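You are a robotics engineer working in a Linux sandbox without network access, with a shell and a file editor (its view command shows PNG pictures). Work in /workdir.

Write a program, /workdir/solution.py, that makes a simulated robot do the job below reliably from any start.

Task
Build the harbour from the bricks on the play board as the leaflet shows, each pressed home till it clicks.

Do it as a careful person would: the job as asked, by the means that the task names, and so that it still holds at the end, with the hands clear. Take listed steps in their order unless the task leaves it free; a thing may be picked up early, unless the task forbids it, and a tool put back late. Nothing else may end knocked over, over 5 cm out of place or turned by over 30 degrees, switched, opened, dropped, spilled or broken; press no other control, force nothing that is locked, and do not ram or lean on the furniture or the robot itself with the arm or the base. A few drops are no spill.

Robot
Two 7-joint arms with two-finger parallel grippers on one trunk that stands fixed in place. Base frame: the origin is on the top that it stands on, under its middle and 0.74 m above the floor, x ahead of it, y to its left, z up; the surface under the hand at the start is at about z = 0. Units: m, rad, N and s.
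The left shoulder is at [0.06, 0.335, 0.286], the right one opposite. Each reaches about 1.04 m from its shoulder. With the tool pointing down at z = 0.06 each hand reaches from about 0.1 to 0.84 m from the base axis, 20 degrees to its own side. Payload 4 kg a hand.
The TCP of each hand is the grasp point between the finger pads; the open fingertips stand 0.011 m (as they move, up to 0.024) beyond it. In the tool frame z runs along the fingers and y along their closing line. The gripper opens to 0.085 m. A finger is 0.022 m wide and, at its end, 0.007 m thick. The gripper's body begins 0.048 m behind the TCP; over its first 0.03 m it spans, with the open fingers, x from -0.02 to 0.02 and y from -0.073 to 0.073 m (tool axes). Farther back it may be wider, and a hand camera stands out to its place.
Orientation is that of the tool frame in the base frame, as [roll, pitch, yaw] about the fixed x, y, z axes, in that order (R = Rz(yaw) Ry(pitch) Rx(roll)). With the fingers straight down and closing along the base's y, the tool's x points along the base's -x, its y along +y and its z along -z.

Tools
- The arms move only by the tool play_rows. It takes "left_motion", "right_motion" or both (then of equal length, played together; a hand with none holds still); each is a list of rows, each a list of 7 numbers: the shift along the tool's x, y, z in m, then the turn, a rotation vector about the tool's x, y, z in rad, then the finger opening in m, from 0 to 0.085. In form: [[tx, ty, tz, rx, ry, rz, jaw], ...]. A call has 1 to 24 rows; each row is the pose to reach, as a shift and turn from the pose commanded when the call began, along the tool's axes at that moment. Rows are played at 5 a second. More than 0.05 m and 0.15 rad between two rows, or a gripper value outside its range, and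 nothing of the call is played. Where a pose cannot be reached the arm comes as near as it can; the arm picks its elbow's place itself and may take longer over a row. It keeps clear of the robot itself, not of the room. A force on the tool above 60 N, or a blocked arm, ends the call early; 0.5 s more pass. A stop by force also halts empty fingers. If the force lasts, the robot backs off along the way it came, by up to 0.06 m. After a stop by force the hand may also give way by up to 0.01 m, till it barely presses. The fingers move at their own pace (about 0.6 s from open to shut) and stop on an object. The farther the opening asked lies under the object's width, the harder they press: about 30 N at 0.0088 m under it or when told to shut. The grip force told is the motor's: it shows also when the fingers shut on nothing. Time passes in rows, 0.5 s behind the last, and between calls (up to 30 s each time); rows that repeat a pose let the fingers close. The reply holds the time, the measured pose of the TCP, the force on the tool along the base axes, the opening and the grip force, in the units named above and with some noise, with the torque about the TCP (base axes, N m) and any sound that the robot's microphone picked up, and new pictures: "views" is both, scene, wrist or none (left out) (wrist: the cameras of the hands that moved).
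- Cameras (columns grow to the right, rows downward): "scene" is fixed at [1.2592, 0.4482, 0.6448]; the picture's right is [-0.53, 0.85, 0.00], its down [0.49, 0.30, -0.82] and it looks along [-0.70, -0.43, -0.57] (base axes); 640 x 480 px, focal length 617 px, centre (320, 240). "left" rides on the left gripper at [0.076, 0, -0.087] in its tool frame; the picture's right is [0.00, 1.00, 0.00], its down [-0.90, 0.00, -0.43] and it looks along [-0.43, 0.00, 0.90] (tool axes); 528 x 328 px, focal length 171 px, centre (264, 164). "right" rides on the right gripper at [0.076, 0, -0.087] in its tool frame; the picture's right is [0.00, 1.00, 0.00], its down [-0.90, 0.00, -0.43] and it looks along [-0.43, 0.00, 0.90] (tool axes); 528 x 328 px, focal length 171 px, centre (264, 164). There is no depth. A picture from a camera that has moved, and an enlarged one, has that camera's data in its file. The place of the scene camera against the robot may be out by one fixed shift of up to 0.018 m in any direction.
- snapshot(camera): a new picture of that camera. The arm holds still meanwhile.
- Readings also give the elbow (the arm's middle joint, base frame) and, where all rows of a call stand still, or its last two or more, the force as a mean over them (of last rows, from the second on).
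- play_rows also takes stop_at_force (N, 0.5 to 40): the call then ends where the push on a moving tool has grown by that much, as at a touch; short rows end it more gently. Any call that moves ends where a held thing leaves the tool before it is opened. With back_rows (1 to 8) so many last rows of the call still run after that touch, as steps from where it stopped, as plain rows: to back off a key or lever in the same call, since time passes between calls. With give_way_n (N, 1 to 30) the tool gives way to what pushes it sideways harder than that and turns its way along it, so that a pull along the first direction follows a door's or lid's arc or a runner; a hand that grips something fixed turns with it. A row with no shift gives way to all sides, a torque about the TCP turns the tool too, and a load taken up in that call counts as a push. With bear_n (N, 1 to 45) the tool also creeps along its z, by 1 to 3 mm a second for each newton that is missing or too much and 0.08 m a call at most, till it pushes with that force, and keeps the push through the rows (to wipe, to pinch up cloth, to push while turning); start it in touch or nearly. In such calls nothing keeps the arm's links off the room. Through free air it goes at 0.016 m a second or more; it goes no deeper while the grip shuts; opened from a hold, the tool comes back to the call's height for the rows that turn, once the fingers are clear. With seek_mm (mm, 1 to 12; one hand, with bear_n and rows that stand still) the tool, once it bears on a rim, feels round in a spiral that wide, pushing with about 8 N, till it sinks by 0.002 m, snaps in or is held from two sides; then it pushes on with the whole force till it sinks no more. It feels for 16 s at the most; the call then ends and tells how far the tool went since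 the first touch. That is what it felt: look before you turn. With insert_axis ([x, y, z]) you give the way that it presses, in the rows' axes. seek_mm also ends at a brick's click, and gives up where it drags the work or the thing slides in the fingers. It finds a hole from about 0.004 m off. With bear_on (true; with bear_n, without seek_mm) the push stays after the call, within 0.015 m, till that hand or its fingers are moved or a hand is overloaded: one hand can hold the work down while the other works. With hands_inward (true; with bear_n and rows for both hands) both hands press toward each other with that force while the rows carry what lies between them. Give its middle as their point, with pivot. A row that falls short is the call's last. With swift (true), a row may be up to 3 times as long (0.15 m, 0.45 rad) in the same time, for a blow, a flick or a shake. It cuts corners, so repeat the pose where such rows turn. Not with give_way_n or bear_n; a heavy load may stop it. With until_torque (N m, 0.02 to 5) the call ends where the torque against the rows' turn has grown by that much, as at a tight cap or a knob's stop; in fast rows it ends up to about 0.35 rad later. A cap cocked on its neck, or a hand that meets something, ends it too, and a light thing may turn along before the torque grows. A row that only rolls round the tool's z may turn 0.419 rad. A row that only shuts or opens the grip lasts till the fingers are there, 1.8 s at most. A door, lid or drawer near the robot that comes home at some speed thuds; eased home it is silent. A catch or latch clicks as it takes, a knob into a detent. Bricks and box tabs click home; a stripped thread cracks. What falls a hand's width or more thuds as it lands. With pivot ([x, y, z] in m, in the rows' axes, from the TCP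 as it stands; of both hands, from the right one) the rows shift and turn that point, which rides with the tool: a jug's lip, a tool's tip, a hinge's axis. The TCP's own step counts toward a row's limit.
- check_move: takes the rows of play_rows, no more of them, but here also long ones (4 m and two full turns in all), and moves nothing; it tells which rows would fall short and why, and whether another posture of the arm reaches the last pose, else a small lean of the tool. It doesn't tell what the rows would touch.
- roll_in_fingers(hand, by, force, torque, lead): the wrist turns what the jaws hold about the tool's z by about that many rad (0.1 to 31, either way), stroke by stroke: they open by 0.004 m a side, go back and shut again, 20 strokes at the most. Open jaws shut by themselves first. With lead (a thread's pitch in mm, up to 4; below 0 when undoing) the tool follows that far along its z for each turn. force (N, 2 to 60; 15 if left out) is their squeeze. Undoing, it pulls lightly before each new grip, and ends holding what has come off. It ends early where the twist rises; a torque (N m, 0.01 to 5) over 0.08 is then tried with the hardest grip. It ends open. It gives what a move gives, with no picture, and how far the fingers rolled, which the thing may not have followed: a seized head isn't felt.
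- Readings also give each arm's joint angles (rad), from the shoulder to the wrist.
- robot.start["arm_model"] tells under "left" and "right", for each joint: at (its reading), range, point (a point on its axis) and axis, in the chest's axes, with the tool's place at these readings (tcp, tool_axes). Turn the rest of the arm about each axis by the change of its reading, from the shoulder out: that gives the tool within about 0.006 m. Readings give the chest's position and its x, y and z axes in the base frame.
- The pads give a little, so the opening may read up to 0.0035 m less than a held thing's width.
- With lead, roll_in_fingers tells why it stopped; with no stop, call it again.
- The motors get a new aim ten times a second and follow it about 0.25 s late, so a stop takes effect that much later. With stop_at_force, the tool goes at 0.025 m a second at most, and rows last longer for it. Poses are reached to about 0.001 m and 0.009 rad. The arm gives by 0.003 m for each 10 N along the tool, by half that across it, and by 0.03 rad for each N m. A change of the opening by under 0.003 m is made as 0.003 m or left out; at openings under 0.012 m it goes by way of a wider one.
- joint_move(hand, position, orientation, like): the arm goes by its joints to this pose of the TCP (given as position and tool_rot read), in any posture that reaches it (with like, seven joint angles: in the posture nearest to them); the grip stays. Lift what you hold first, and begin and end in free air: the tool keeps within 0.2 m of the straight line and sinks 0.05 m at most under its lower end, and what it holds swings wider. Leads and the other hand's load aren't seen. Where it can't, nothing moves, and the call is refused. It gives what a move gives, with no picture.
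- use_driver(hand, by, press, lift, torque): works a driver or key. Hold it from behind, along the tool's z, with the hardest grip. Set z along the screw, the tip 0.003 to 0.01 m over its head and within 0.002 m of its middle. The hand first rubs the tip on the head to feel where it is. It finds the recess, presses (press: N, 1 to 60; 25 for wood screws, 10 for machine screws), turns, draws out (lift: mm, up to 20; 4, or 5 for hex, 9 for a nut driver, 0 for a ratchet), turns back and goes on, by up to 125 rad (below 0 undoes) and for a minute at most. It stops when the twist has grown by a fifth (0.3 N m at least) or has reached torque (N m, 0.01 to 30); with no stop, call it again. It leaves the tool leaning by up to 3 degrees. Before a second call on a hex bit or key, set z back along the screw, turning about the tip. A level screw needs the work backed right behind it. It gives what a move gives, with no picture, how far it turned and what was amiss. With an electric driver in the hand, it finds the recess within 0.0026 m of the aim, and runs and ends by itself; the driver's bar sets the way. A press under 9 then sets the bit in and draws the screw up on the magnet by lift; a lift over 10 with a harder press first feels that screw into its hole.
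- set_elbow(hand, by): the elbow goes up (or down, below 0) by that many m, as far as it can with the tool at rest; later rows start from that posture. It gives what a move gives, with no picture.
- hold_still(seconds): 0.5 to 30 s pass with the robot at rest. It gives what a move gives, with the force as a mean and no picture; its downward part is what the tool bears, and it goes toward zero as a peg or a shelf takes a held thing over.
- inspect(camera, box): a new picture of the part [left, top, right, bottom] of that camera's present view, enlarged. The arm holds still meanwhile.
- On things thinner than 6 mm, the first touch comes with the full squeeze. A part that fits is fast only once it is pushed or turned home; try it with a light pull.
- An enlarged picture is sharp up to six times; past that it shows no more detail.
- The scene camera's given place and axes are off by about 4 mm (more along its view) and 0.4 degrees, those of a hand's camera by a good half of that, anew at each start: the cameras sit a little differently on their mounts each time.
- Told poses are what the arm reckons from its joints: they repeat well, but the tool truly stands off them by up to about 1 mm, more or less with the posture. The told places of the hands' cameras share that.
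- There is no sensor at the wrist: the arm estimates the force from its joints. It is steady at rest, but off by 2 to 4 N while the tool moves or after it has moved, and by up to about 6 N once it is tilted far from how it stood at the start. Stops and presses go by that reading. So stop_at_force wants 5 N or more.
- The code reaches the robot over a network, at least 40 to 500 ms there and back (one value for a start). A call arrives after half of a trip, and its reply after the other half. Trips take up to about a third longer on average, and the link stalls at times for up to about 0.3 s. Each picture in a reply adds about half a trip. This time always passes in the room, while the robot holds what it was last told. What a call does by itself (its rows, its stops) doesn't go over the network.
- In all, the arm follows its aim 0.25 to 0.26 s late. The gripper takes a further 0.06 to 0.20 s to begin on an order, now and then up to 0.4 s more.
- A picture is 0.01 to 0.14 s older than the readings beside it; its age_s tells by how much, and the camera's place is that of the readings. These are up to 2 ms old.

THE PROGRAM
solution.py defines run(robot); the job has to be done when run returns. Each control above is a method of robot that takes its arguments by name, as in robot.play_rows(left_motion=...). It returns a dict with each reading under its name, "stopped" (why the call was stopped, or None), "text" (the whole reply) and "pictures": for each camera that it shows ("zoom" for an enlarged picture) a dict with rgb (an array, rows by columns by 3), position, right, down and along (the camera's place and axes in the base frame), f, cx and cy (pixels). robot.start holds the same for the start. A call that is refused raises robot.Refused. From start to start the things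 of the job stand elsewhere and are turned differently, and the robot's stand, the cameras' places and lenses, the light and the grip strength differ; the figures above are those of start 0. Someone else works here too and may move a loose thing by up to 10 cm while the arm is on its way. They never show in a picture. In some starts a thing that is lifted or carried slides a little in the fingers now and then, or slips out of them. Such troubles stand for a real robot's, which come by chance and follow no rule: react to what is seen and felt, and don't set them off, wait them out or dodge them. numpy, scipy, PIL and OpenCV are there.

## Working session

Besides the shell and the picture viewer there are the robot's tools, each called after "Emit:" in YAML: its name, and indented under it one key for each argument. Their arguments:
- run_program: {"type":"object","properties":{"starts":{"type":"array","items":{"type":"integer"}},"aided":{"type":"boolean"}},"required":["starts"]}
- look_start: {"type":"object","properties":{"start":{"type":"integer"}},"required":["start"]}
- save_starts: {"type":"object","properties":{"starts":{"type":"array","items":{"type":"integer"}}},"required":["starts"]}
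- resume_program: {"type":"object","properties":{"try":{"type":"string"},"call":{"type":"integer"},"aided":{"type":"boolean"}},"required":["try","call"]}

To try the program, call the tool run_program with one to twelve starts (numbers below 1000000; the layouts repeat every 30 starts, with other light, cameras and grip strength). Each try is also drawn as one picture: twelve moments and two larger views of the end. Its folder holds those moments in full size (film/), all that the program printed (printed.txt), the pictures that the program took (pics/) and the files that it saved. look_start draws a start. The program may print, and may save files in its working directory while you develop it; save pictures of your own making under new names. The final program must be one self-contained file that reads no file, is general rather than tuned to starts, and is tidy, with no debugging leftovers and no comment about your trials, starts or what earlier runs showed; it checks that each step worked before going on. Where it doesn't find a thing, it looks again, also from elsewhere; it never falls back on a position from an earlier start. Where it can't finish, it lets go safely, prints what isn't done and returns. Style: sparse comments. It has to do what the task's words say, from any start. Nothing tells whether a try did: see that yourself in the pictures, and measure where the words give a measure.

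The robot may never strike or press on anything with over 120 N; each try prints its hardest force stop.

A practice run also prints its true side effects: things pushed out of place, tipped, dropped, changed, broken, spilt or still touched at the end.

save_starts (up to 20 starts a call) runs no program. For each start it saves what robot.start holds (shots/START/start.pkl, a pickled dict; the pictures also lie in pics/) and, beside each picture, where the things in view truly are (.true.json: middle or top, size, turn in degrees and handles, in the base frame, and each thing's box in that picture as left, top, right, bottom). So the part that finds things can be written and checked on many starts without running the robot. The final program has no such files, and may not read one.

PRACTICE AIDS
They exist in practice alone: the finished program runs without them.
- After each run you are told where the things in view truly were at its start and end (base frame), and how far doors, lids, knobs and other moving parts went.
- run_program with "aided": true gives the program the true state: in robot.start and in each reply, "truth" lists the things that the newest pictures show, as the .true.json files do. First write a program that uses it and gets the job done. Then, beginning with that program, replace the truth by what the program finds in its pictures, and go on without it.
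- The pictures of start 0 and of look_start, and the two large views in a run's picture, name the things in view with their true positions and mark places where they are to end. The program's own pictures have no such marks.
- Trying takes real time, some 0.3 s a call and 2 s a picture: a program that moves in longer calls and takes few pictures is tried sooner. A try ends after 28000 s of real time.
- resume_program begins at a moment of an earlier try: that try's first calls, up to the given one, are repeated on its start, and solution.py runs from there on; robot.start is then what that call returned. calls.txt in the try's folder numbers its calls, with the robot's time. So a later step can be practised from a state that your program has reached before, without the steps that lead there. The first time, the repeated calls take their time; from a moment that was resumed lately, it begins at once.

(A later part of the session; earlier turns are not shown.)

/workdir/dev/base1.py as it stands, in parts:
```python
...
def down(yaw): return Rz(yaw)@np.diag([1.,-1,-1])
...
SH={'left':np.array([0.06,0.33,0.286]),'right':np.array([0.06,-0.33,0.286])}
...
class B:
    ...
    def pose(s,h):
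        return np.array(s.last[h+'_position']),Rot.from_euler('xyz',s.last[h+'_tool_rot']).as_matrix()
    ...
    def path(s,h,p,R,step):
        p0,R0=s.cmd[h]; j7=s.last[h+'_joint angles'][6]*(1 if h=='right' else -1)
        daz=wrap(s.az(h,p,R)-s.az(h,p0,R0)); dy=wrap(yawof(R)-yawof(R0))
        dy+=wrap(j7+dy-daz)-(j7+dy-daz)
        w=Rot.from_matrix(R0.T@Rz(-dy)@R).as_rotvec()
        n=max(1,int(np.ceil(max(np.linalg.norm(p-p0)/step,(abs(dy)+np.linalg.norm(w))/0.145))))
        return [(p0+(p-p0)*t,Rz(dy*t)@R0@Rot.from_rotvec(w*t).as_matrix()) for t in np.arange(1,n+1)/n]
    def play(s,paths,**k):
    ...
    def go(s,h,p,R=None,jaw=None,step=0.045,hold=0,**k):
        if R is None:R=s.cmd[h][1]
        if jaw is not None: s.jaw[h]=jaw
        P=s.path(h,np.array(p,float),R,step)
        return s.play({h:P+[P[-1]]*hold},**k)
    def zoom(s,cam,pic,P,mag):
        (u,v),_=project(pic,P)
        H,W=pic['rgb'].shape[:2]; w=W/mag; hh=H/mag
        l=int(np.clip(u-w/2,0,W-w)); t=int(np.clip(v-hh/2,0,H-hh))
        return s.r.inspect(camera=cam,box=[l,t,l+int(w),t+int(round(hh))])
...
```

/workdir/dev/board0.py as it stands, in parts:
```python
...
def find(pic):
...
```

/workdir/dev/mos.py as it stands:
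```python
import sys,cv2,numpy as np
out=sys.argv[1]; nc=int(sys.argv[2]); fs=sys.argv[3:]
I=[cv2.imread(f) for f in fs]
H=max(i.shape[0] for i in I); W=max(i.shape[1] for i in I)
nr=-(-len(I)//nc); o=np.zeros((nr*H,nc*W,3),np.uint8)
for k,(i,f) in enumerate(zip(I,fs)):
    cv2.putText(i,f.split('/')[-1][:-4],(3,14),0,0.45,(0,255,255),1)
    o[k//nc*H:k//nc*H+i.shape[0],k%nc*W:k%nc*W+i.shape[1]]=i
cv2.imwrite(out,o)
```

```bash
cd /workdir/runs/006_start8; cut -c1-130 printed.txt | head -30; cd pics;  python3 /workdir/dev/mos.py /workdir/v/l.png 2 $(ls *zoom.png | head -4)
```

```text
go right 4.9 err [-0.1  0.5  0.1] rot [-3.  5.  2.] F [3.1, 0.2, 0.3] open 0.0853 0.0 j [0.436, 1.007, -0.068, 0.962, 0.063, 1.178
go right 5.9 err [-0.2  0.1  0.3] rot [-2.  4.  4.] F [3.0, 0.2, 0.2] open 0.0853 0.0 j [0.435, 1.005, -0.07, 0.967, 0.065, 1.175,
go right 6.8 err [-0.2  0.1  0.3] rot [-2.  4.  4.] F [2.9, 0.2, 0.2] open 0.0853 0.1 j [0.435, 1.005, -0.07, 0.967, 0.065, 1.175,
[1, 0, 0]
go right 7.8 err [-0.2 -0.5  0. ] rot [-2.  4.  4.] F [2.9, 0.4, -0.2] open 0.0853 0.0 j [0.435, 1.007, -0.07, 0.963, 0.065, 1.176
[1, 0, 0]
go right 8.8 err [-0.4  0.4  0.2] rot [-2.  3.  5.] F [2.4, -0.1, 0.1] open 0.0853 0.1 j [0.435, 1.011, -0.07, 0.958, 0.065, 1.18,
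[-0.5, 0, 0]
go right 9.8 err [-0.1  0.4  0. ] rot [-2.  3.  3.] F [3.7, 0.1, 0.1] open 0.0853 0.1 j [0.435, 1.009, -0.068, 0.958, 0.065, 1.18,
[-0.5, 0, 0]
go right 10.7 err [0.6 0.4 0.2] rot [-2.  3.  3.] F [3.7, 0.0, -0.1] open 0.0853 0.1 j [0.435, 1.009, -0.068, 0.958, 0.065, 1.18, 
[0, 1, 0]
go right 11.7 err [-0.7  0.  -0.1] rot [-2.  3.  3.] F [3.5, 0.0, 0.5] open 0.0853 0.1 j [0.436, 1.009, -0.068, 0.962, 0.065, 1.17
[0, -0.5, 0]
go right 12.7 err [-0.5  0.4  0. ] rot [-2.  3.  3.] F [3.5, 0.0, 0.4] open 0.0853 0.0 j [0.436, 1.009, -0.068, 0.962, 0.065, 1.17
[0, 0, -1]
go right 13.7 err [-0.7  0.4 -0.2] rot [-2.  3.  3.] F [2.9, -0.5, 0.3] open 0.0853 0.1 j [0.436, 1.009, -0.068, 0.963, 0.065, 1.1
[0, 0, -10]
go right 14.7 err [-0.  -0.1  0.1] rot [-2.  2.  3.] F [2.7, -0.3, 1.0] open 0.0853 0.0 j [0.436, 1.021, -0.068, 0.97, 0.065, 1.15
14.514705419540405
go right 15.8 err [-1.   0.1  0.1] rot [-4.  2.  3.] F [2.9, 0.4, 2.0] open 0.0853 0.0 j [0.436, 1.061, -0.065, 0.997, 0.066, 1.09
go right 17.4 err [-0.2  0.7  2.6] rot [-5. -1.  3.] F [1.8, -1.5, 6.7] open 0.0853 0.6 j [0.44, 1.07, -0.063, 0.997, 0.068, 1.08,
[('blue base', [0.647, -0.04, 0.014], 11.0, 0, [0.009, 0.02])] 18.98746967315674
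go right 20.3 err [0.9 0.6 2.8] rot [ 3. -4. -0.] F [5.1, -1.9, 5.0] open 0.0853 0.7 j [0.469, 0.876, -0.145, 1.464, 0.154, 0.806,
[('blue base', [0.545, -0.035, 0.014], 22.0, 0, [0.009, 0.02])] 37.48138070106506
go right 21.5 err [-0.7  0.   0.4] rot [ 2. -2. -0.] F [2.3, -0.8, -0.9] open 0.0853 0.0 j [0.461, 0.768, -0.161, 1.422, 0.136, 0.
[('blue base', [0.544, -0.035, 0.014], 22.0, 0, [0.009, 0.02])] 41.81479072570801
go right 24.9 err [-0.6  0.3  0.1] rot [ 2. -2. -0.] F [1.9, -0.9, -0.5] open 0.0317 0.1 j [0.463, 0.77, -0.161, 1.421, 0.136, 0.9
go right 27.3 err [-0.6  0.3  0.1] rot [ 2. -2. -0.] F [2.0, -0.9, -0.5] open 0.0 33.7 j [0.463, 0.77, -0.161, 1.421, 0.136, 0.96,
----------------------------------------------------------------------------------------------------------------------------------
```

View /workdir/v/l.png

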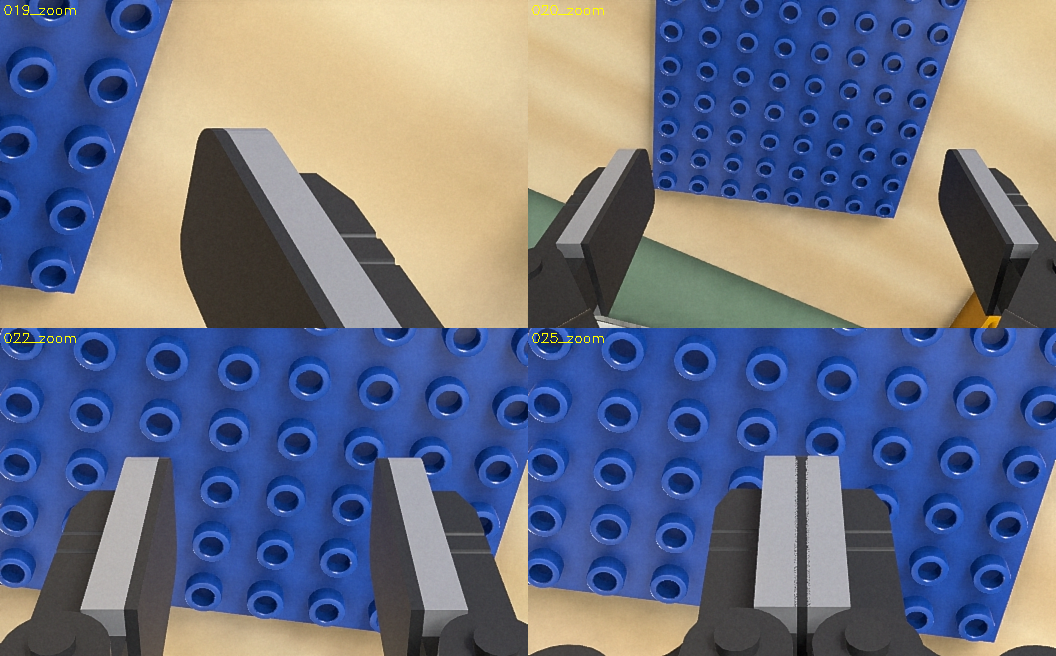

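```bash
cd /workdir; (cat dev/base1.py; sed -n '/^def ortho/,/^I=\[\]/p' dev/board0.py | sed '$d'; cat <<'E'
def run(robot):
    b=B(robot); t=time.time(); D={'start':robot.start,'pics':[]}
    def keep(tag,h,r):
        p=r['pictures'].get('zoom') or r['pictures'][h]
        D['pics'].append(dict(tag=tag,hand=h,pic=p,pose=b.pose(h),open=b.last[h+'_opening'])); return p
    o,rect,ref,a,pc,c=find(robot.start['pictures']['scene'])
    ang=np.radians(rect[2]+(90 if rect[1][0]>rect[1][1] else 0)); v=np.array([np.cos(ang),np.sin(ang),0])
    if v[:2]@c<0:v=-v
    u=np.array([-v[1],v[0],0]); c=np.array([*c,0]); D['board']=(c,u,v)
    R=down(np.arctan2(v[1],v[0]))
    for h in SH:
        p,Rr=b.pose(h); keep('pads',h,b.zoom(h,robot.start['pictures'][h],p+Rr@[0.011,0,-0.005],2.3))
    for sgn in (1,-1):
        p=c+sgn*0.21*u-0.01*v+[0,0,0.36]
        h=min(SH,key=lambda h:np.linalg.norm(p-SH[h]))
        g='left' if h=='right' else 'right'
        d=p[:2]-SH[h][:2]; n=np.linalg.norm(d)
        if n>0.58: p[:2]-=d*(1-0.58/n)
        b.jaw[h]=0.085
        park=np.array([0.33,SH[g][1],0.36])
        r=b.play({h:b.path(h,p,R,0.045),g:b.path(g,park,down(0),0.045)},views='wrist')
        pic=keep('wide',h,r)
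        keep('half',h,b.zoom(h,pic,c+sgn*0.22*u,2))
        for du in (0.1,0.23,0.36):
            for dv in (-0.12,0,0.12):
                keep('tile',h,b.zoom(h,pic,c+sgn*du*u+dv*v,4.5))
        if sgn==1: 
            robot.inspect(camera=h,box=[110,150,420,328])
    T=[x for x in robot.start['truth'] if 'base' not in x['name']]
    T.sort(key=lambda x:-x['tilt']+np.random.rand()*5)
    T=T[:4]; T.sort(key=lambda x:x['centre'][1])
    for x in T:
        q=np.array(x['centre']); h=min(SH,key=lambda h:abs(np.linalg.norm((q-SH[h])[:2])-0.45))
        g='left' if h=='right' else 'right'
        dd=q-SH[h]; dd[2]=0; dd/=np.linalg.norm(dd); 
        R=down(np.arctan2(dd[1],dd[0])+np.random.uniform(-.7,.7))
        p=q-0.05*R[:,0]; p[2]=0.2 if (q-c)@u>0.25 else 0.12
        if np.linalg.norm((p-SH[h])[:2])<0.27: continue
        hi=p.copy(); hi[2]=0.28
        up=b.cmd[h][0].copy(); up[2]=max(up[2],0.28)
        park=np.array([0.33,SH[g][1],0.36])
        P=b.path(h,hi,R,0.045); P+=[(hi+(p-hi)*k/4,R) for k in range(1,5)]
        r=b.play({h:P,g:b.path(g,park,down(0),0.045)},views='wrist')
        pic=keep('near',h,r)
        keep('close',h,b.zoom(h,pic,q,3.5))
        b.go(h,hi)
    D['truth']=b.last['truth']
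    pickle.dump(D,open('data.pkl','wb'))
    print(time.time()-t); print('-'*3000)
E
) > solution.py
```

```text
(no output)
```

Emit:
run_program:
  starts: [0,5,27]
  aided: true

```text
start 0: the program ran to its end; ended at 39 s after 38 calls; force stops 0; side effects: none; picture: runs/007_start0/film.png
truly, at the start (base frame, m): blue base plate middle [0.537, 0.02, 0.014], turned -23.0 degrees; grey two-by-four brick middle [0.485, 0.316, 0.021], turned -70.0 degrees; grey two-by-four brick middle [0.543, -0.272, 0.021], turned 89.0 degrees; grey two-by-four brick middle [0.578, 0.395, 0.019], turned -64.0 degrees; red two-by-four brick middle [0.627, 0.19, 0.021], turned -171.0 degrees; yellow two-by-four brick middle [0.474, -0.167, 0.021], turned 94.0 degrees; white round brick middle [0.704, 0.374, 0.021], turned -91.0 degrees; red two-by-four brick middle [0.448, -0.264, 0.021], turned 177.0 degrees; red round brick middle [0.66, -0.228, 0.021], turned 166.0 degrees; green two-by-two sloped brick middle [0.645, -0.15, 0.021], turned 135.0 degrees; green two-by-two sloped brick middle [0.689, -0.295, 0.021], turned 167.0 degrees; black two-by-two sloped brick middle [0.562, -0.157, 0.021], turned -137.0 degrees; black two-by-two sloped brick middle [0.607, 0.286, 0.021], turned 23.0 degrees; white round brick middle [0.612, -0.223, 0.021], turned 92.0 degrees; yellow two-by-two brick middle [0.545, 0.228, 0.021], turned -86.0 degrees; red two-by-two building plate middle [0.72, -0.393, 0.01], turned -72.0 degrees
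truly, at the end (base frame, m): blue base plate middle [0.537, 0.02, 0.014], turned -23.0 degrees; grey two-by-four brick middle [0.485, 0.316, 0.021], turned -70.0 degrees; grey two-by-four brick middle [0.543, -0.272, 0.021], turned 89.0 degrees; grey two-by-four brick middle [0.578, 0.395, 0.019], turned -64.0 degrees; red two-by-four brick middle [0.627, 0.19, 0.021], turned -171.0 degrees; yellow two-by-four brick middle [0.474, -0.167, 0.021], turned 94.0 degrees; white round brick middle [0.704, 0.374, 0.021], turned -91.0 degrees; red two-by-four brick middle [0.448, -0.264, 0.021], turned 177.0 degrees; red round brick middle [0.66, -0.228, 0.021], turned 166.0 degrees; green two-by-two sloped brick middle [0.645, -0.15, 0.021], turned 135.0 degrees; green two-by-two sloped brick middle [0.689, -0.295, 0.021], turned 167.0 degrees; black two-by-two sloped brick middle [0.562, -0.157, 0.021], turned -137.0 degrees; black two-by-two sloped brick middle [0.607, 0.286, 0.021], turned 23.0 degrees; white round brick middle [0.612, -0.223, 0.021], turned 92.0 degrees; yellow two-by-two brick middle [0.545, 0.228, 0.021], turned -86.0 degrees; red two-by-two building plate middle [0.72, -0.393, 0.01], turned -72.0 degrees
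------------------------------------------------------------------------------------------------------------------------------------------------------------------------------------------------------------------------------------------------------------------------------------------------------------------------------------------------------------------------------------------------------------------------------------------------------------------------------------------------------------------------------------------------------------------------------------------------------------------------------------------------------------------------------------------------------------------------------------------------------------------------------------------------------------------------------------------------------------------------------------------------------------------------------------------------------------------------------------------------------------------------------------------------------------------------------------------------------------------------------------------------------------------------------------------------------------------------------------------------------------------------------------------------------------------------------------------------------------------------------------------------------------------------------------------------------------------------------------------------------------------------------------------------------------------------------------------------------------------------------------------------------------------------------------------------------------------------------------------------------------------------------------------------------------------------------------------------------------------------------------------------------------------------------------------------------------------------------------------------------------------------------------------------------------------------------------------------------------------------------------------------------------------------------------------------------------------------------------------------------------------------------------------------------------------------------------------------------------------------------------------------------------------------------------------------------------------------------------------------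---------------------------------------------------------------------------------------------------

start 5: the program ran to its end; ended at 41 s after 38 calls; force stops 0; side effects: none; picture: runs/007_start5/film.png
truly, at the start (base frame, m): blue base plate middle [0.468, 0.385, 0.014], turned -40.0 degrees; grey two-by-four brick middle [0.213, 0.577, 0.021], turned -46.0 degrees; grey two-by-four brick middle [0.545, 0.115, 0.021], turned -119.0 degrees; grey two-by-four brick middle [0.292, 0.634, 0.021], turned 155.0 degrees; red two-by-four brick middle [0.189, 0.695, 0.017], turned 139.0 degrees; yellow two-by-four brick middle [0.439, 0.142, 0.021], turned -176.0 degrees; white round brick middle [0.244, 0.47, 0.021], turned 30.0 degrees; red two-by-four brick middle [0.528, 0.015, 0.021], turned 29.0 degrees; red round brick middle [0.706, 0.226, 0.021], turned -126.0 degrees; green two-by-two sloped brick middle [0.673, 0.297, 0.017], turned -26.0 degrees; green two-by-two sloped brick middle [0.589, 0.216, 0.021], turned -24.0 degrees; black two-by-two sloped brick middle [0.674, 0.118, 0.021], turned -119.0 degrees; black two-by-two sloped brick middle [0.318, 0.474, 0.021], turned 134.0 degrees; white round brick middle [0.64, 0.243, 0.021], turned 47.0 degrees; yellow two-by-two brick middle [0.126, 0.471, 0.021], turned -95.0 degrees; red two-by-two building plate middle [0.716, 0.146, 0.014], turned 44.0 degrees
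truly, at the end (base frame, m): blue base plate middle [0.468, 0.385, 0.014], turned -40.0 degrees; grey two-by-four brick middle [0.213, 0.577, 0.021], turned -46.0 degrees; grey two-by-four brick middle [0.545, 0.115, 0.021], turned -119.0 degrees; grey two-by-four brick middle [0.292, 0.634, 0.021], turned 155.0 degrees; red two-by-four brick middle [0.189, 0.695, 0.017], turned 139.0 degrees; yellow two-by-four brick middle [0.439, 0.142, 0.021], turned -176.0 degrees; white round brick middle [0.244, 0.47, 0.021], turned 30.0 degrees; red two-by-four brick middle [0.528, 0.015, 0.021], turned 29.0 degrees; red round brick middle [0.706, 0.226, 0.021], turned -126.0 degrees; green two-by-two sloped brick middle [0.673, 0.297, 0.017], turned -26.0 degrees; green two-by-two sloped brick middle [0.589, 0.216, 0.021], turned -24.0 degrees; black two-by-two sloped brick middle [0.674, 0.118, 0.021], turned -119.0 degrees; black two-by-two sloped brick middle [0.318, 0.474, 0.021], turned 134.0 degrees; white round brick middle [0.64, 0.243, 0.021], turned 47.0 degrees; yellow two-by-two brick middle [0.126, 0.471, 0.021], turned -95.0 degrees; red two-by-two building plate middle [0.716, 0.146, 0.014], turned 44.0 degrees
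------------------------------------------------------------------------------------------------------------------------------------------------------------------------------------------------------------------------------------------------------------------------------------------------------------------------------------------------------------------------------------------------------------------------------------------------------------------------------------------------------------------------------------------------------------------------------------------------------------------------------------------------------------------------------------------------------------------------------------------------------------------------------------------------------------------------------------------------------------------------------------------------------------------------------------------------------------------------------------------------------------------------------------------------------------------------------------------------------------------------------------------------------------------------------------------------------------------------------------------------------------------------------------------------------------------------------------------------------------------------------------------------------------------------------------------------------------------------------------------------------------------------------------------------------------------------------------------------------------------------------------------------------------------------------------------------------------------------------------------------------------------------------------------------------------------------------------------------------------------------------------------------------------------------------------------------------------------------------------------------------------------------------------------------------------------------------------------------------------------------------------------------------------------------------------------------------------------------------------------------------------------------------------------------------------------------------------------------------------------------------------------------------------------------------------------------------------------------------------------------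---------------------------------------------------------------------------------------------------

start 27: the program ran to its end; ended at 42 s after 38 calls; force stops 0; side effects: none; picture: runs/007_start27/film.png
truly, at the start (base frame, m): blue base plate middle [0.638, 0.001, 0.014], turned -15.0 degrees; grey two-by-four brick middle [0.609, 0.307, 0.021], turned -91.0 degrees; grey two-by-four brick middle [0.543, -0.272, 0.021], turned 89.0 degrees; grey two-by-four brick middle [0.674, 0.348, 0.021], turned -161.0 degrees; red two-by-four brick middle [0.52, 0.372, 0.021], turned 139.0 degrees; yellow two-by-four brick middle [0.431, -0.155, 0.021], turned -166.0 degrees; white round brick middle [0.592, 0.23, 0.021], turned -1.0 degrees; red two-by-four brick middle [0.452, -0.362, 0.021], turned -115.0 degrees; red round brick middle [0.62, -0.184, 0.021], turned -159.0 degrees; green two-by-two sloped brick middle [0.73, -0.291, 0.018], turned -102.0 degrees; green two-by-two sloped brick middle [0.747, -0.239, 0.016], turned 1.0 degrees; black two-by-two sloped brick middle [0.554, -0.149, 0.021], turned 105.0 degrees; black two-by-two sloped brick middle [0.61, 0.161, 0.021], turned 89.0 degrees; white round brick middle [0.557, -0.394, 0.016], turned 90.0 degrees; yellow two-by-two brick middle [0.53, 0.305, 0.021], turned -154.0 degrees; red two-by-two building plate middle [0.612, -0.283, 0.014], turned 94.0 degrees
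truly, at the end (base frame, m): blue base plate middle [0.638, 0.001, 0.014], turned -15.0 degrees; grey two-by-four brick middle [0.609, 0.307, 0.021], turned -91.0 degrees; grey two-by-four brick middle [0.543, -0.272, 0.021], turned 89.0 degrees; grey two-by-four brick middle [0.674, 0.348, 0.021], turned -161.0 degrees; red two-by-four brick middle [0.52, 0.372, 0.021], turned 139.0 degrees; yellow two-by-four brick middle [0.431, -0.155, 0.021], turned -166.0 degrees; white round brick middle [0.592, 0.23, 0.021], turned -1.0 degrees; red two-by-four brick middle [0.452, -0.362, 0.021], turned -115.0 degrees; red round brick middle [0.62, -0.184, 0.021], turned -159.0 degrees; green two-by-two sloped brick middle [0.73, -0.291, 0.018], turned -102.0 degrees; green two-by-two sloped brick middle [0.747, -0.239, 0.016], turned 1.0 degrees; black two-by-two sloped brick middle [0.554, -0.149, 0.021], turned 105.0 degrees; black two-by-two sloped brick middle [0.61, 0.161, 0.021], turned 89.0 degrees; white round brick middle [0.557, -0.394, 0.016], turned 90.0 degrees; yellow two-by-two brick middle [0.53, 0.305, 0.021], turned -154.0 degrees; red two-by-two building plate middle [0.612, -0.283, 0.014], turned 94.0 degrees
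------------------------------------------------------------------------------------------------------------------------------------------------------------------------------------------------------------------------------------------------------------------------------------------------------------------------------------------------------------------------------------------------------------------------------------------------------------------------------------------------------------------------------------------------------------------------------------------------------------------------------------------------------------------------------------------------------------------------------------------------------------------------------------------------------------------------------------------------------------------------------------------------------------------------------------------------------------------------------------------------------------------------------------------------------------------------------------------------------------------------------------------------------------------------------------------------------------------------------------------------------------------------------------------------------------------------------------------------------------------------------------------------------------------------------------------------------------------------------------------------------------------------------------------------------------------------------------------------------------------------------------------------------------------------------------------------------------------------------------------------------------------------------------------------------------------------------------------------------------------------------------------------------------------------------------------------------------------------------------------------------------------------------------------------------------------------------------------------------------------------------------------------------------------------------------------------------------------------------------------------------------------------------------------------------------------------------------------------------------------------------------------------------------------------------------------------------------------------------------------------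---------------------------------------------------------------------------------------------------
```

```bash
cd /workdir; ls runs; ls runs/007*; for d in runs/00[789]*; do cut -c1-200 $d/printed.txt | grep -v '^---' | cut -c1-24,80-200; done
```

```text
003_start0
004_start0
005_start0
006_start8
007_start0
007_start27
007_start5
runs/007_start0:
calls.txt
data.pkl
film
film.png
pics
printed.txt
solution.py

runs/007_start27:
calls.txt
data.pkl
film
film.png
pics
printed.txt
solution.py

runs/007_start5:
calls.txt
data.pkl
film
film.png
pics
printed.txt
solution.py
go left 6.9 err [ 0.5 -053 0.1 j [0.23, 0.496, 0.019, 1.031, -0.012, 1.618, -0.204] []
go right 6.9 err [-0.5  853 0.0 j [-0.66, -0.112, -0.565, 1.773, -0.059, 1.457, 0.103] []
go right 14.9 err [-0.2 0853 0.1 j [-0.099, 0.569, -0.703, 1.03, 0.36, 1.653, -0.501] []
go left 14.9 err [ 1.3 -853 0.1 j [0.077, -0.101, 0.072, 1.784, 0.003, 1.457, -0.002] []
go right 23.3 err [-0.5 0853 0.0 j [-0.379, 0.969, -0.628, 1.075, 0.539, 1.25, -0.077] []
go left 23.3 err [-0.2 -853 0.1 j [0.075, -0.105, 0.073, 1.789, 0.003, 1.456, 0.0] []
go right 25.6 err [-0.5 0853 0.1 j [-0.321, 0.864, -0.658, 0.733, 0.487, 1.651, 0.021] []
go left 28.4 err [-0.1 -53 0.0 j [0.052, 0.548, 0.023, 1.47, -0.014, 1.122, 0.471] []
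go right 28.4 err [-0.1 0853 0.0 j [-0.93, -0.127, -0.785, 1.765, -0.093, 1.466, 0.154] []
go left 30.3 err [-0.3 -0853 0.0 j [0.051, 0.482, 0.023, 1.309, -0.01, 1.346, 0.469] []
go left 32.6 err [ 0.2 - 0.0 j [-0.058, 0.309, -0.014, 1.862, 0.007, 0.972, 0.726] []
go right 32.6 err [ 0.  853 0.1 j [-0.93, -0.127, -0.785, 1.765, -0.091, 1.466, 0.154] []
go left 34.6 err [-0.2 -853 0.2 j [-0.059, 0.216, -0.016, 1.702, 0.003, 1.222, 0.728] []
go left 37.2 err [-0.2   0.0 j [-0.045, 0.485, 0.15, 1.581, -0.077, 1.086, 0.25] []
go right 37.2 err [ 0.1 0853 0.1 j [-0.929, -0.127, -0.785, 1.765, -0.091, 1.466, 0.154] []
go left 39.2 err [ 0.1  0853 0.1 j [-0.042, 0.412, 0.154, 1.424, -0.063, 1.309, 0.236] []
45.91067957878113
go left 7.1 err [ 0.4 -1853 0.1 j [0.08, 0.557, -0.276, 0.949, 0.148, 1.649, -0.305] []
go right 7.1 err [ 0.1 -53 0.0 j [-0.888, -0.124, -0.752, 1.766, -0.087, 1.463, 0.145] []
go right 15.3 err [-0.3 0853 0.0 j [-0.093, 0.66, -0.808, 0.92, 0.464, 1.714, -0.525] []
go left 15.3 err [0.2 0.3 0.1 j [-0.223, -0.098, -0.19, 1.777, -0.021, 1.459, 0.037] []
go right 23.4 err [-0.4 .0853 0.0 j [-0.609, 0.688, -0.737, 1.745, 0.559, 0.934, -0.426] []
go left 23.4 err [ 0.  -0853 0.1 j [-0.222, -0.098, -0.19, 1.778, -0.019, 1.459, 0.035] []
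go right 26.1 err [-0.  0853 0.1 j [-0.681, 0.497, -0.862, 1.475, 0.38, 1.344, -0.272] []
go right 28.8 err [-0.6 853 0.1 j [-0.251, 1.023, -0.752, 1.03, 0.651, 1.304, -0.152] []
go left 28.8 err [ 0.1 -0853 0.0 j [-0.222, -0.096, -0.19, 1.777, -0.019, 1.461, 0.035] []
go right 31.3 err [-0.3 53 0.1 j [-0.176, 0.913, -0.778, 0.677, 0.595, 1.695, -0.033] []
go right 33.7 err [ 0.3 0853 0.0 j [-0.169, 1.108, -0.796, 0.836, 0.705, 1.405, 0.389] []
go left 33.7 err [ 0.  -0853 0.1 j [-0.222, -0.096, -0.19, 1.777, -0.019, 1.461, 0.035] []
go right 36.4 err [-0.5 853 0.0 j [-0.04, 1.03, -0.792, 0.382, 0.682, 1.827, 0.552] []
go left 39.6 err [ 0.4  0853 0.1 j [-0.159, 0.705, -0.218, 1.199, 0.15, 1.253, 0.101] []
go right 39.6 err [ 0.1 0853 0.2 j [-1.007, -0.131, -0.85, 1.761, -0.099, 1.471, 0.171] []
go left 41.8 err [-0.4  853 0.0 j [-0.15, 0.656, -0.218, 1.026, 0.134, 1.471, 0.119] []
48.64993691444397
go left 6.7 err [0.2 0.  0.1 j [0.747, -0.463, 0.834, 1.883, 0.337, 1.578, -0.747] []
go right 6.7 err [-0.1  851 0.0 j [0.572, -0.133, 0.499, 1.796, 0.061, 1.463, -0.086] []
go left 13.6 err [-0.2 -0851 0.0 j [0.742, 0.546, 0.822, 1.082, -0.391, 1.658, -0.819] []
go right 13.6 err [0.  0.1 j [0.574, -0.133, 0.497, 1.796, 0.063, 1.463, -0.086] []
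go left 20.2 err [-0.1  1 0.1 j [0.78, 0.651, 0.532, 1.669, -0.393, 0.934, 0.04] []
go right 20.2 err [0.  0.0 j [0.574, -0.133, 0.497, 1.796, 0.063, 1.463, -0.086] []
go left 22.4 err [-0.5  .0851 0.2 j [0.827, 0.469, 0.614, 1.403, -0.271, 1.351, -0.066] []
go left 25.7 err [-0.8 -0851 0.1 j [0.429, 0.665, 0.436, 1.6, -0.321, 0.951, 0.902] []
go right 25.7 err [0.  00 j [0.574, -0.131, 0.497, 1.796, 0.063, 1.463, -0.086] []
go left 28.5 err [-0.2 -851 0.0 j [0.452, 0.501, 0.49, 1.328, -0.229, 1.372, 0.822] []
go left 31.6 err [-0.1  851 0.1 j [0.421, 0.845, 0.66, 1.33, -0.527, 1.148, 0.007] []
go right 31.6 err [0.  0.1 j [0.572, -0.133, 0.497, 1.796, 0.063, 1.463, -0.086] []
go left 33.8 err [ 0.4  51 0.0 j [0.405, 0.703, 0.714, 1.044, -0.44, 1.532, -0.089] []
go left 38.7 err [0.8 0.51 0.0 j [-0.258, 0.368, 1.201, 2.019, -0.405, 1.023, 0.009] []
go right 38.7 err [0.  00 j [0.572, -0.131, 0.496, 1.796, 0.063, 1.463, -0.086] []
go left 40.4 err [-0.1 -851 0.0 j [-0.101, 0.225, 1.307, 1.854, -0.232, 1.236, -0.168] []
48.70148277282715
```

```bash
cd /workdir; cat > dev/show.py <<'E'
import sys,pickle,cv2,numpy as np
def mosaic(I,nc,out,scale=1):
    H=max(i.shape[0] for i in I); W=max(i.shape[1] for i in I)
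    nr=-(-len(I)//nc); o=np.zeros((nr*H,nc*W,3),np.uint8)
    for k,i in enumerate(I): o[k//nc*H:k//nc*H+i.shape[0],k%nc*W:k%nc*W+i.shape[1]]=i
    if scale!=1:o=cv2.resize(o,None,fx=scale,fy=scale,interpolation=cv2.INTER_AREA if scale<1 else cv2.INTER_CUBIC)
    cv2.imwrite(out,o[:,:,::-1])
E
python3 - <<'E'
import sys; sys.path.insert(0,'dev')
from show import *
I=[]
for s in (27,5):
    D=pickle.load(open(f'runs/007_start{s}/data.pkl','rb'))
    I+=[p['pic']['rgb'] for p in D['pics'] if p['tag'] in('wide','half')][:3]
    I+=[p['pic']['rgb'] for p in D['pics'] if p['tag'] in('close',)][:2]
    I+=[p['pic']['rgb'] for p in D['pics'] if p['tag'] in('tile',)][7:8]
mosaic(I,3,'v/l.png')
E
```

```text
(no output)
```

View /workdir/v/l.png

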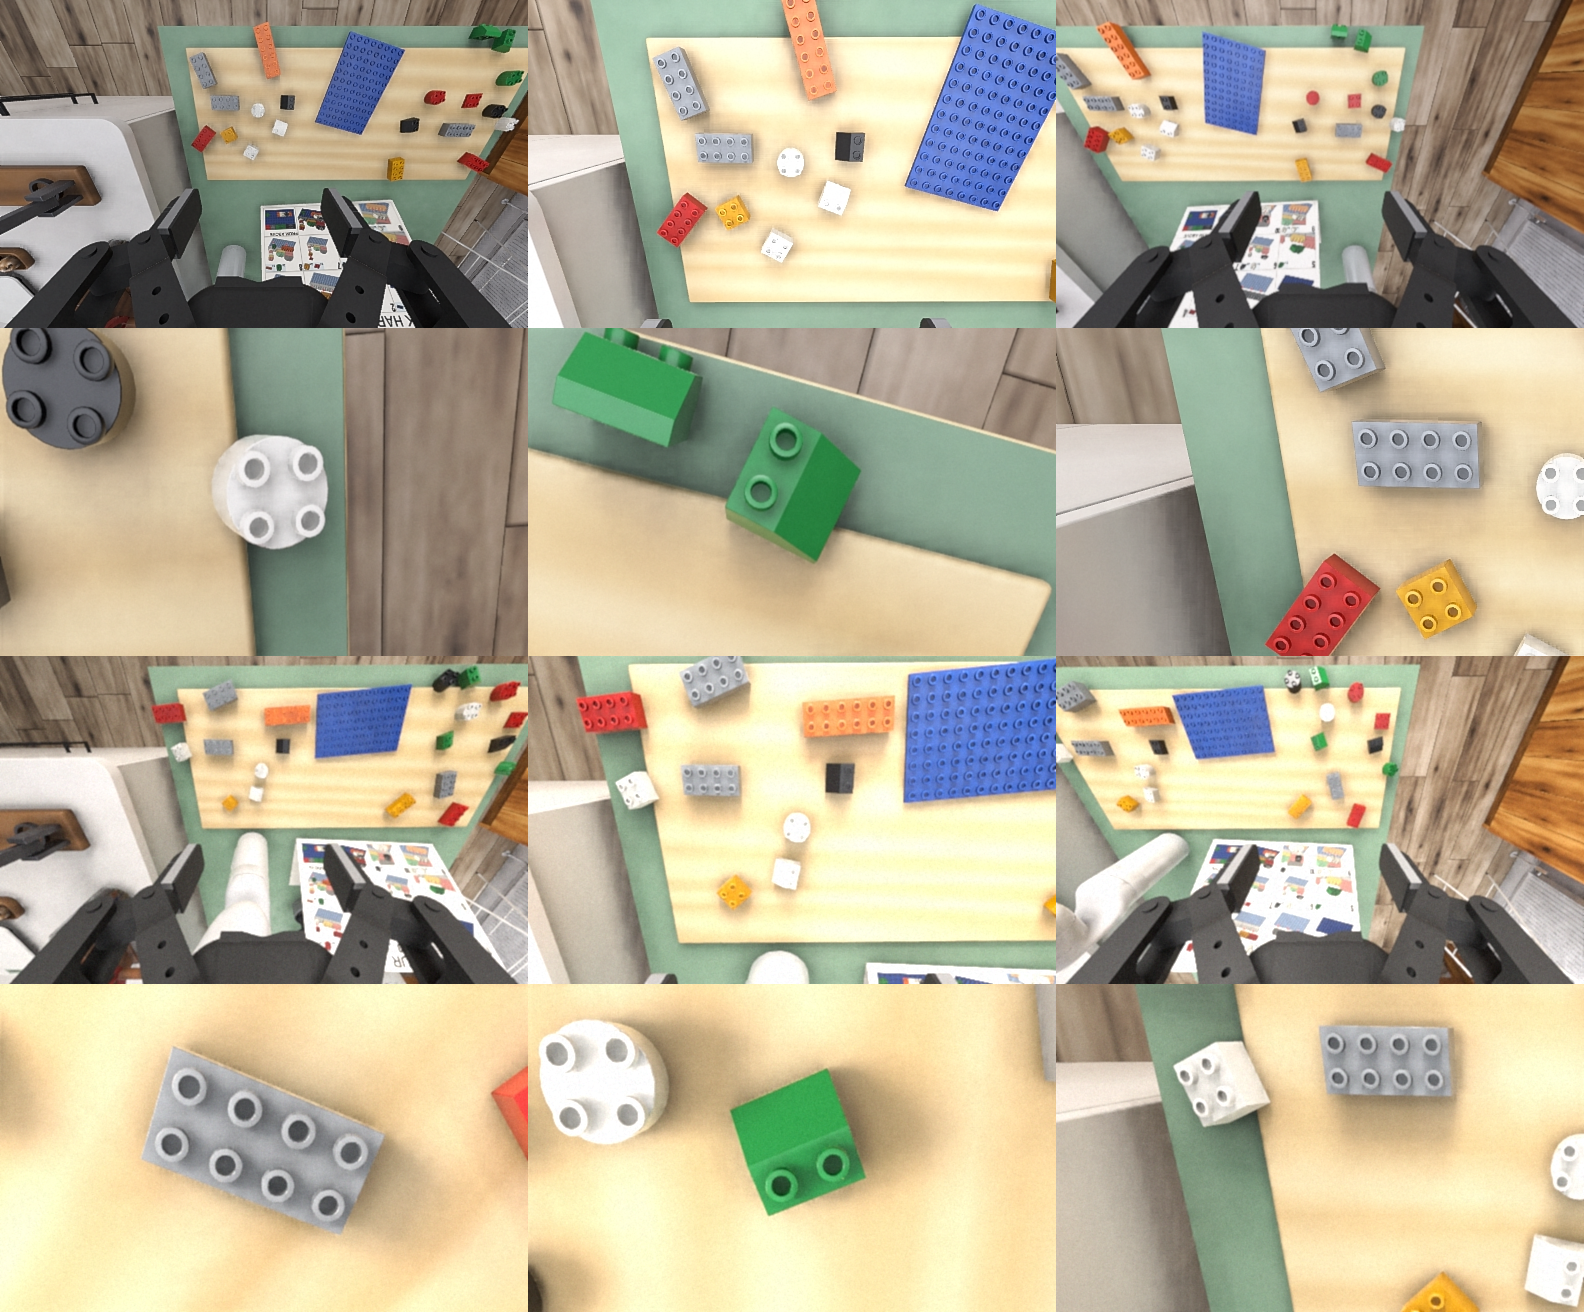

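Emit:
run_program:
  starts: [1,2,3,4,6,8,11,12,16,20,24,26]
  aided: true

```text
start 1: the program ran to its end; ended at 32 s after 38 calls; force stops 0; side effects: none; picture: runs/008_start1/film.png
truly, at the start (base frame, m): blue base plate middle [0.544, -0.069, 0.014], turned -178.0 degrees; grey two-by-four brick middle [0.467, 0.25, 0.021], turned -45.0 degrees; grey two-by-four brick middle [0.542, -0.32, 0.021], turned 90.0 degrees; grey two-by-four brick middle [0.614, 0.31, 0.021], turned 9.0 degrees; red two-by-four brick middle [0.694, 0.12, 0.021], turned 48.0 degrees; yellow two-by-four brick middle [0.441, -0.216, 0.021], turned -41.0 degrees; white round brick middle [0.613, 0.18, 0.021], turned -98.0 degrees; red two-by-four brick middle [0.452, -0.352, 0.021], turned -147.0 degrees; red round brick middle [0.594, -0.441, 0.016], turned 1.0 degrees; green two-by-two sloped brick middle [0.702, -0.257, 0.021], turned -114.0 degrees; green two-by-two sloped brick middle [0.41, -0.427, 0.021], turned 30.0 degrees; black two-by-two sloped brick middle [0.533, -0.25, 0.021], turned -58.0 degrees; black two-by-two sloped brick middle [0.47, 0.184, 0.021], turned 95.0 degrees; white round brick middle [0.62, -0.196, 0.021], turned 117.0 degrees; yellow two-by-two brick middle [0.532, 0.321, 0.021], turned -1.0 degrees; red two-by-two building plate middle [0.634, -0.261, 0.014], turned -22.0 degrees
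truly, at the end (base frame, m): blue base plate middle [0.544, -0.069, 0.014], turned -178.0 degrees; grey two-by-four brick middle [0.467, 0.25, 0.021], turned -45.0 degrees; grey two-by-four brick middle [0.542, -0.32, 0.021], turned 90.0 degrees; grey two-by-four brick middle [0.614, 0.31, 0.021], turned 9.0 degrees; red two-by-four brick middle [0.694, 0.12, 0.021], turned 48.0 degrees; yellow two-by-four brick middle [0.441, -0.216, 0.021], turned -41.0 degrees; white round brick middle [0.613, 0.18, 0.021], turned -98.0 degrees; red two-by-four brick middle [0.452, -0.352, 0.021], turned -147.0 degrees; red round brick middle [0.594, -0.441, 0.016], turned 1.0 degrees; green two-by-two sloped brick middle [0.702, -0.257, 0.021], turned -114.0 degrees; green two-by-two sloped brick middle [0.41, -0.427, 0.021], turned 30.0 degrees; black two-by-two sloped brick middle [0.533, -0.25, 0.021], turned -58.0 degrees; black two-by-two sloped brick middle [0.47, 0.184, 0.021], turned 95.0 degrees; white round brick middle [0.62, -0.196, 0.021], turned 117.0 degrees; yellow two-by-two brick middle [0.532, 0.321, 0.021], turned -1.0 degrees; red two-by-two building plate middle [0.634, -0.261, 0.014], turned -22.0 degrees
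------------------------------------------------------------------------------------------------------------------------------------------------------------------------------------------------------------------------------------------------------------------------------------------------------------------------------------------------------------------------------------------------------------------------------------------------------------------------------------------------------------------------------------------------------------------------------------------------------------------------------------------------------------------------------------------------------------------------------------------------------------------------------------------------------------------------------------------------------------------------------------------------------------------------------------------------------------------------------------------------------------------------------------------------------------------------------------------------------------------------------------------------------------------------------------------------------------------------------------------------------------------------------------------------------------------------------------------------------------------------------------------------------------------------------------------------------------------------------------------------------------------------------------------------------------------------------------------------------------------------------------------------------------------------------------------------------------------------------------------------------------------------------------------------------------------------------------------------------------------------------------------------------------------------------------------------------------------------------------------------------------------------------------------------------------------------------------------------------------------------------------------------------------------------------------------------------------------------------------------------------------------------------------------------------------------------------------------------------------------------------------------------------------------------------------------------------------------------------------------------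---------------------------------------------------------------------------------------------------

start 2: the program ran to its end; ended at 34 s after 38 calls; force stops 0; side effects: none; picture: runs/008_start2/film.png
truly, at the start (base frame, m): blue base plate middle [0.536, 0.048, 0.014], turned 170.0 degrees; grey two-by-four brick middle [0.477, 0.36, 0.021], turned -80.0 degrees; grey two-by-four brick middle [0.543, -0.272, 0.021], turned 89.0 degrees; grey two-by-four brick middle [0.473, 0.273, 0.021], turned 159.0 degrees; red two-by-four brick middle [0.588, 0.397, 0.018], turned 109.0 degrees; yellow two-by-four brick middle [0.482, -0.141, 0.021], turned -152.0 degrees; white round brick middle [0.53, 0.207, 0.021], turned 56.0 degrees; red two-by-four brick middle [0.431, -0.331, 0.021], turned 169.0 degrees; red round brick middle [0.711, -0.282, 0.021], turned 76.0 degrees; green two-by-two sloped brick middle [0.672, -0.219, 0.021], turned -94.0 degrees; green two-by-two sloped brick middle [0.579, -0.146, 0.021], turned 95.0 degrees; black two-by-two sloped brick middle [0.702, -0.164, 0.021], turned -19.0 degrees; black two-by-two sloped brick middle [0.704, 0.368, 0.021], turned -175.0 degrees; white round brick middle [0.54, -0.378, 0.021], turned 48.0 degrees; yellow two-by-two brick middle [0.714, 0.315, 0.021], turned 53.0 degrees; red two-by-two building plate middle [0.529, -0.206, 0.014], turned -163.0 degrees
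truly, at the end (base frame, m): blue base plate middle [0.536, 0.048, 0.014], turned 170.0 degrees; grey two-by-four brick middle [0.477, 0.36, 0.021], turned -80.0 degrees; grey two-by-four brick middle [0.543, -0.272, 0.021], turned 89.0 degrees; grey two-by-four brick middle [0.473, 0.273, 0.021], turned 159.0 degrees; red two-by-four brick middle [0.588, 0.397, 0.018], turned 109.0 degrees; yellow two-by-four brick middle [0.482, -0.141, 0.021], turned -152.0 degrees; white round brick middle [0.53, 0.207, 0.021], turned 56.0 degrees; red two-by-four brick middle [0.431, -0.331, 0.021], turned 169.0 degrees; red round brick middle [0.711, -0.282, 0.021], turned 76.0 degrees; green two-by-two sloped brick middle [0.672, -0.219, 0.021], turned -94.0 degrees; green two-by-two sloped brick middle [0.579, -0.146, 0.021], turned 95.0 degrees; black two-by-two sloped brick middle [0.702, -0.164, 0.021], turned -19.0 degrees; black two-by-two sloped brick middle [0.704, 0.368, 0.021], turned -175.0 degrees; white round brick middle [0.54, -0.378, 0.021], turned 48.0 degrees; yellow two-by-two brick middle [0.714, 0.315, 0.021], turned 53.0 degrees; red two-by-two building plate middle [0.529, -0.206, 0.014], turned -163.0 degrees
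------------------------------------------------------------------------------------------------------------------------------------------------------------------------------------------------------------------------------------------------------------------------------------------------------------------------------------------------------------------------------------------------------------------------------------------------------------------------------------------------------------------------------------------------------------------------------------------------------------------------------------------------------------------------------------------------------------------------------------------------------------------------------------------------------------------------------------------------------------------------------------------------------------------------------------------------------------------------------------------------------------------------------------------------------------------------------------------------------------------------------------------------------------------------------------------------------------------------------------------------------------------------------------------------------------------------------------------------------------------------------------------------------------------------------------------------------------------------------------------------------------------------------------------------------------------------------------------------------------------------------------------------------------------------------------------------------------------------------------------------------------------------------------------------------------------------------------------------------------------------------------------------------------------------------------------------------------------------------------------------------------------------------------------------------------------------------------------------------------------------------------------------------------------------------------------------------------------------------------------------------------------------------------------------------------------------------------------------------------------------------------------------------------------------------------------------------------------------------------------------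---------------------------------------------------------------------------------------------------

start 3: the program ran to its end; ended at 30 s after 38 calls; force stops 0; side effects: none; picture: runs/008_start3/film.png
truly, at the start (base frame, m): blue base plate middle [0.633, -0.042, 0.014], turned -11.0 degrees; grey two-by-four brick middle [0.478, 0.123, 0.021], turned -175.0 degrees; grey two-by-four brick middle [0.623, -0.275, 0.021], turned -15.0 degrees; grey two-by-four brick middle [0.706, 0.266, 0.021], turned -71.0 degrees; red two-by-four brick middle [0.629, 0.341, 0.02], turned 83.0 degrees; yellow two-by-four brick middle [0.455, -0.361, 0.021], turned 119.0 degrees; white round brick middle [0.501, 0.337, 0.017], turned 141.0 degrees; red two-by-four brick middle [0.434, -0.2, 0.021], turned -11.0 degrees; red round brick middle [0.535, -0.444, 0.016], turned -180.0 degrees; green two-by-two sloped brick middle [0.689, -0.448, 0.017], turned 154.0 degrees; green two-by-two sloped brick middle [0.658, -0.202, 0.021], turned 17.0 degrees; black two-by-two sloped brick middle [0.533, -0.379, 0.021], turned 167.0 degrees; black two-by-two sloped brick middle [0.568, 0.262, 0.021], turned 63.0 degrees; white round brick middle [0.605, -0.399, 0.021], turned -153.0 degrees; yellow two-by-two brick middle [0.57, 0.105, 0.021], turned -51.0 degrees; red two-by-two building plate middle [0.53, -0.232, 0.014], turned 156.0 degrees
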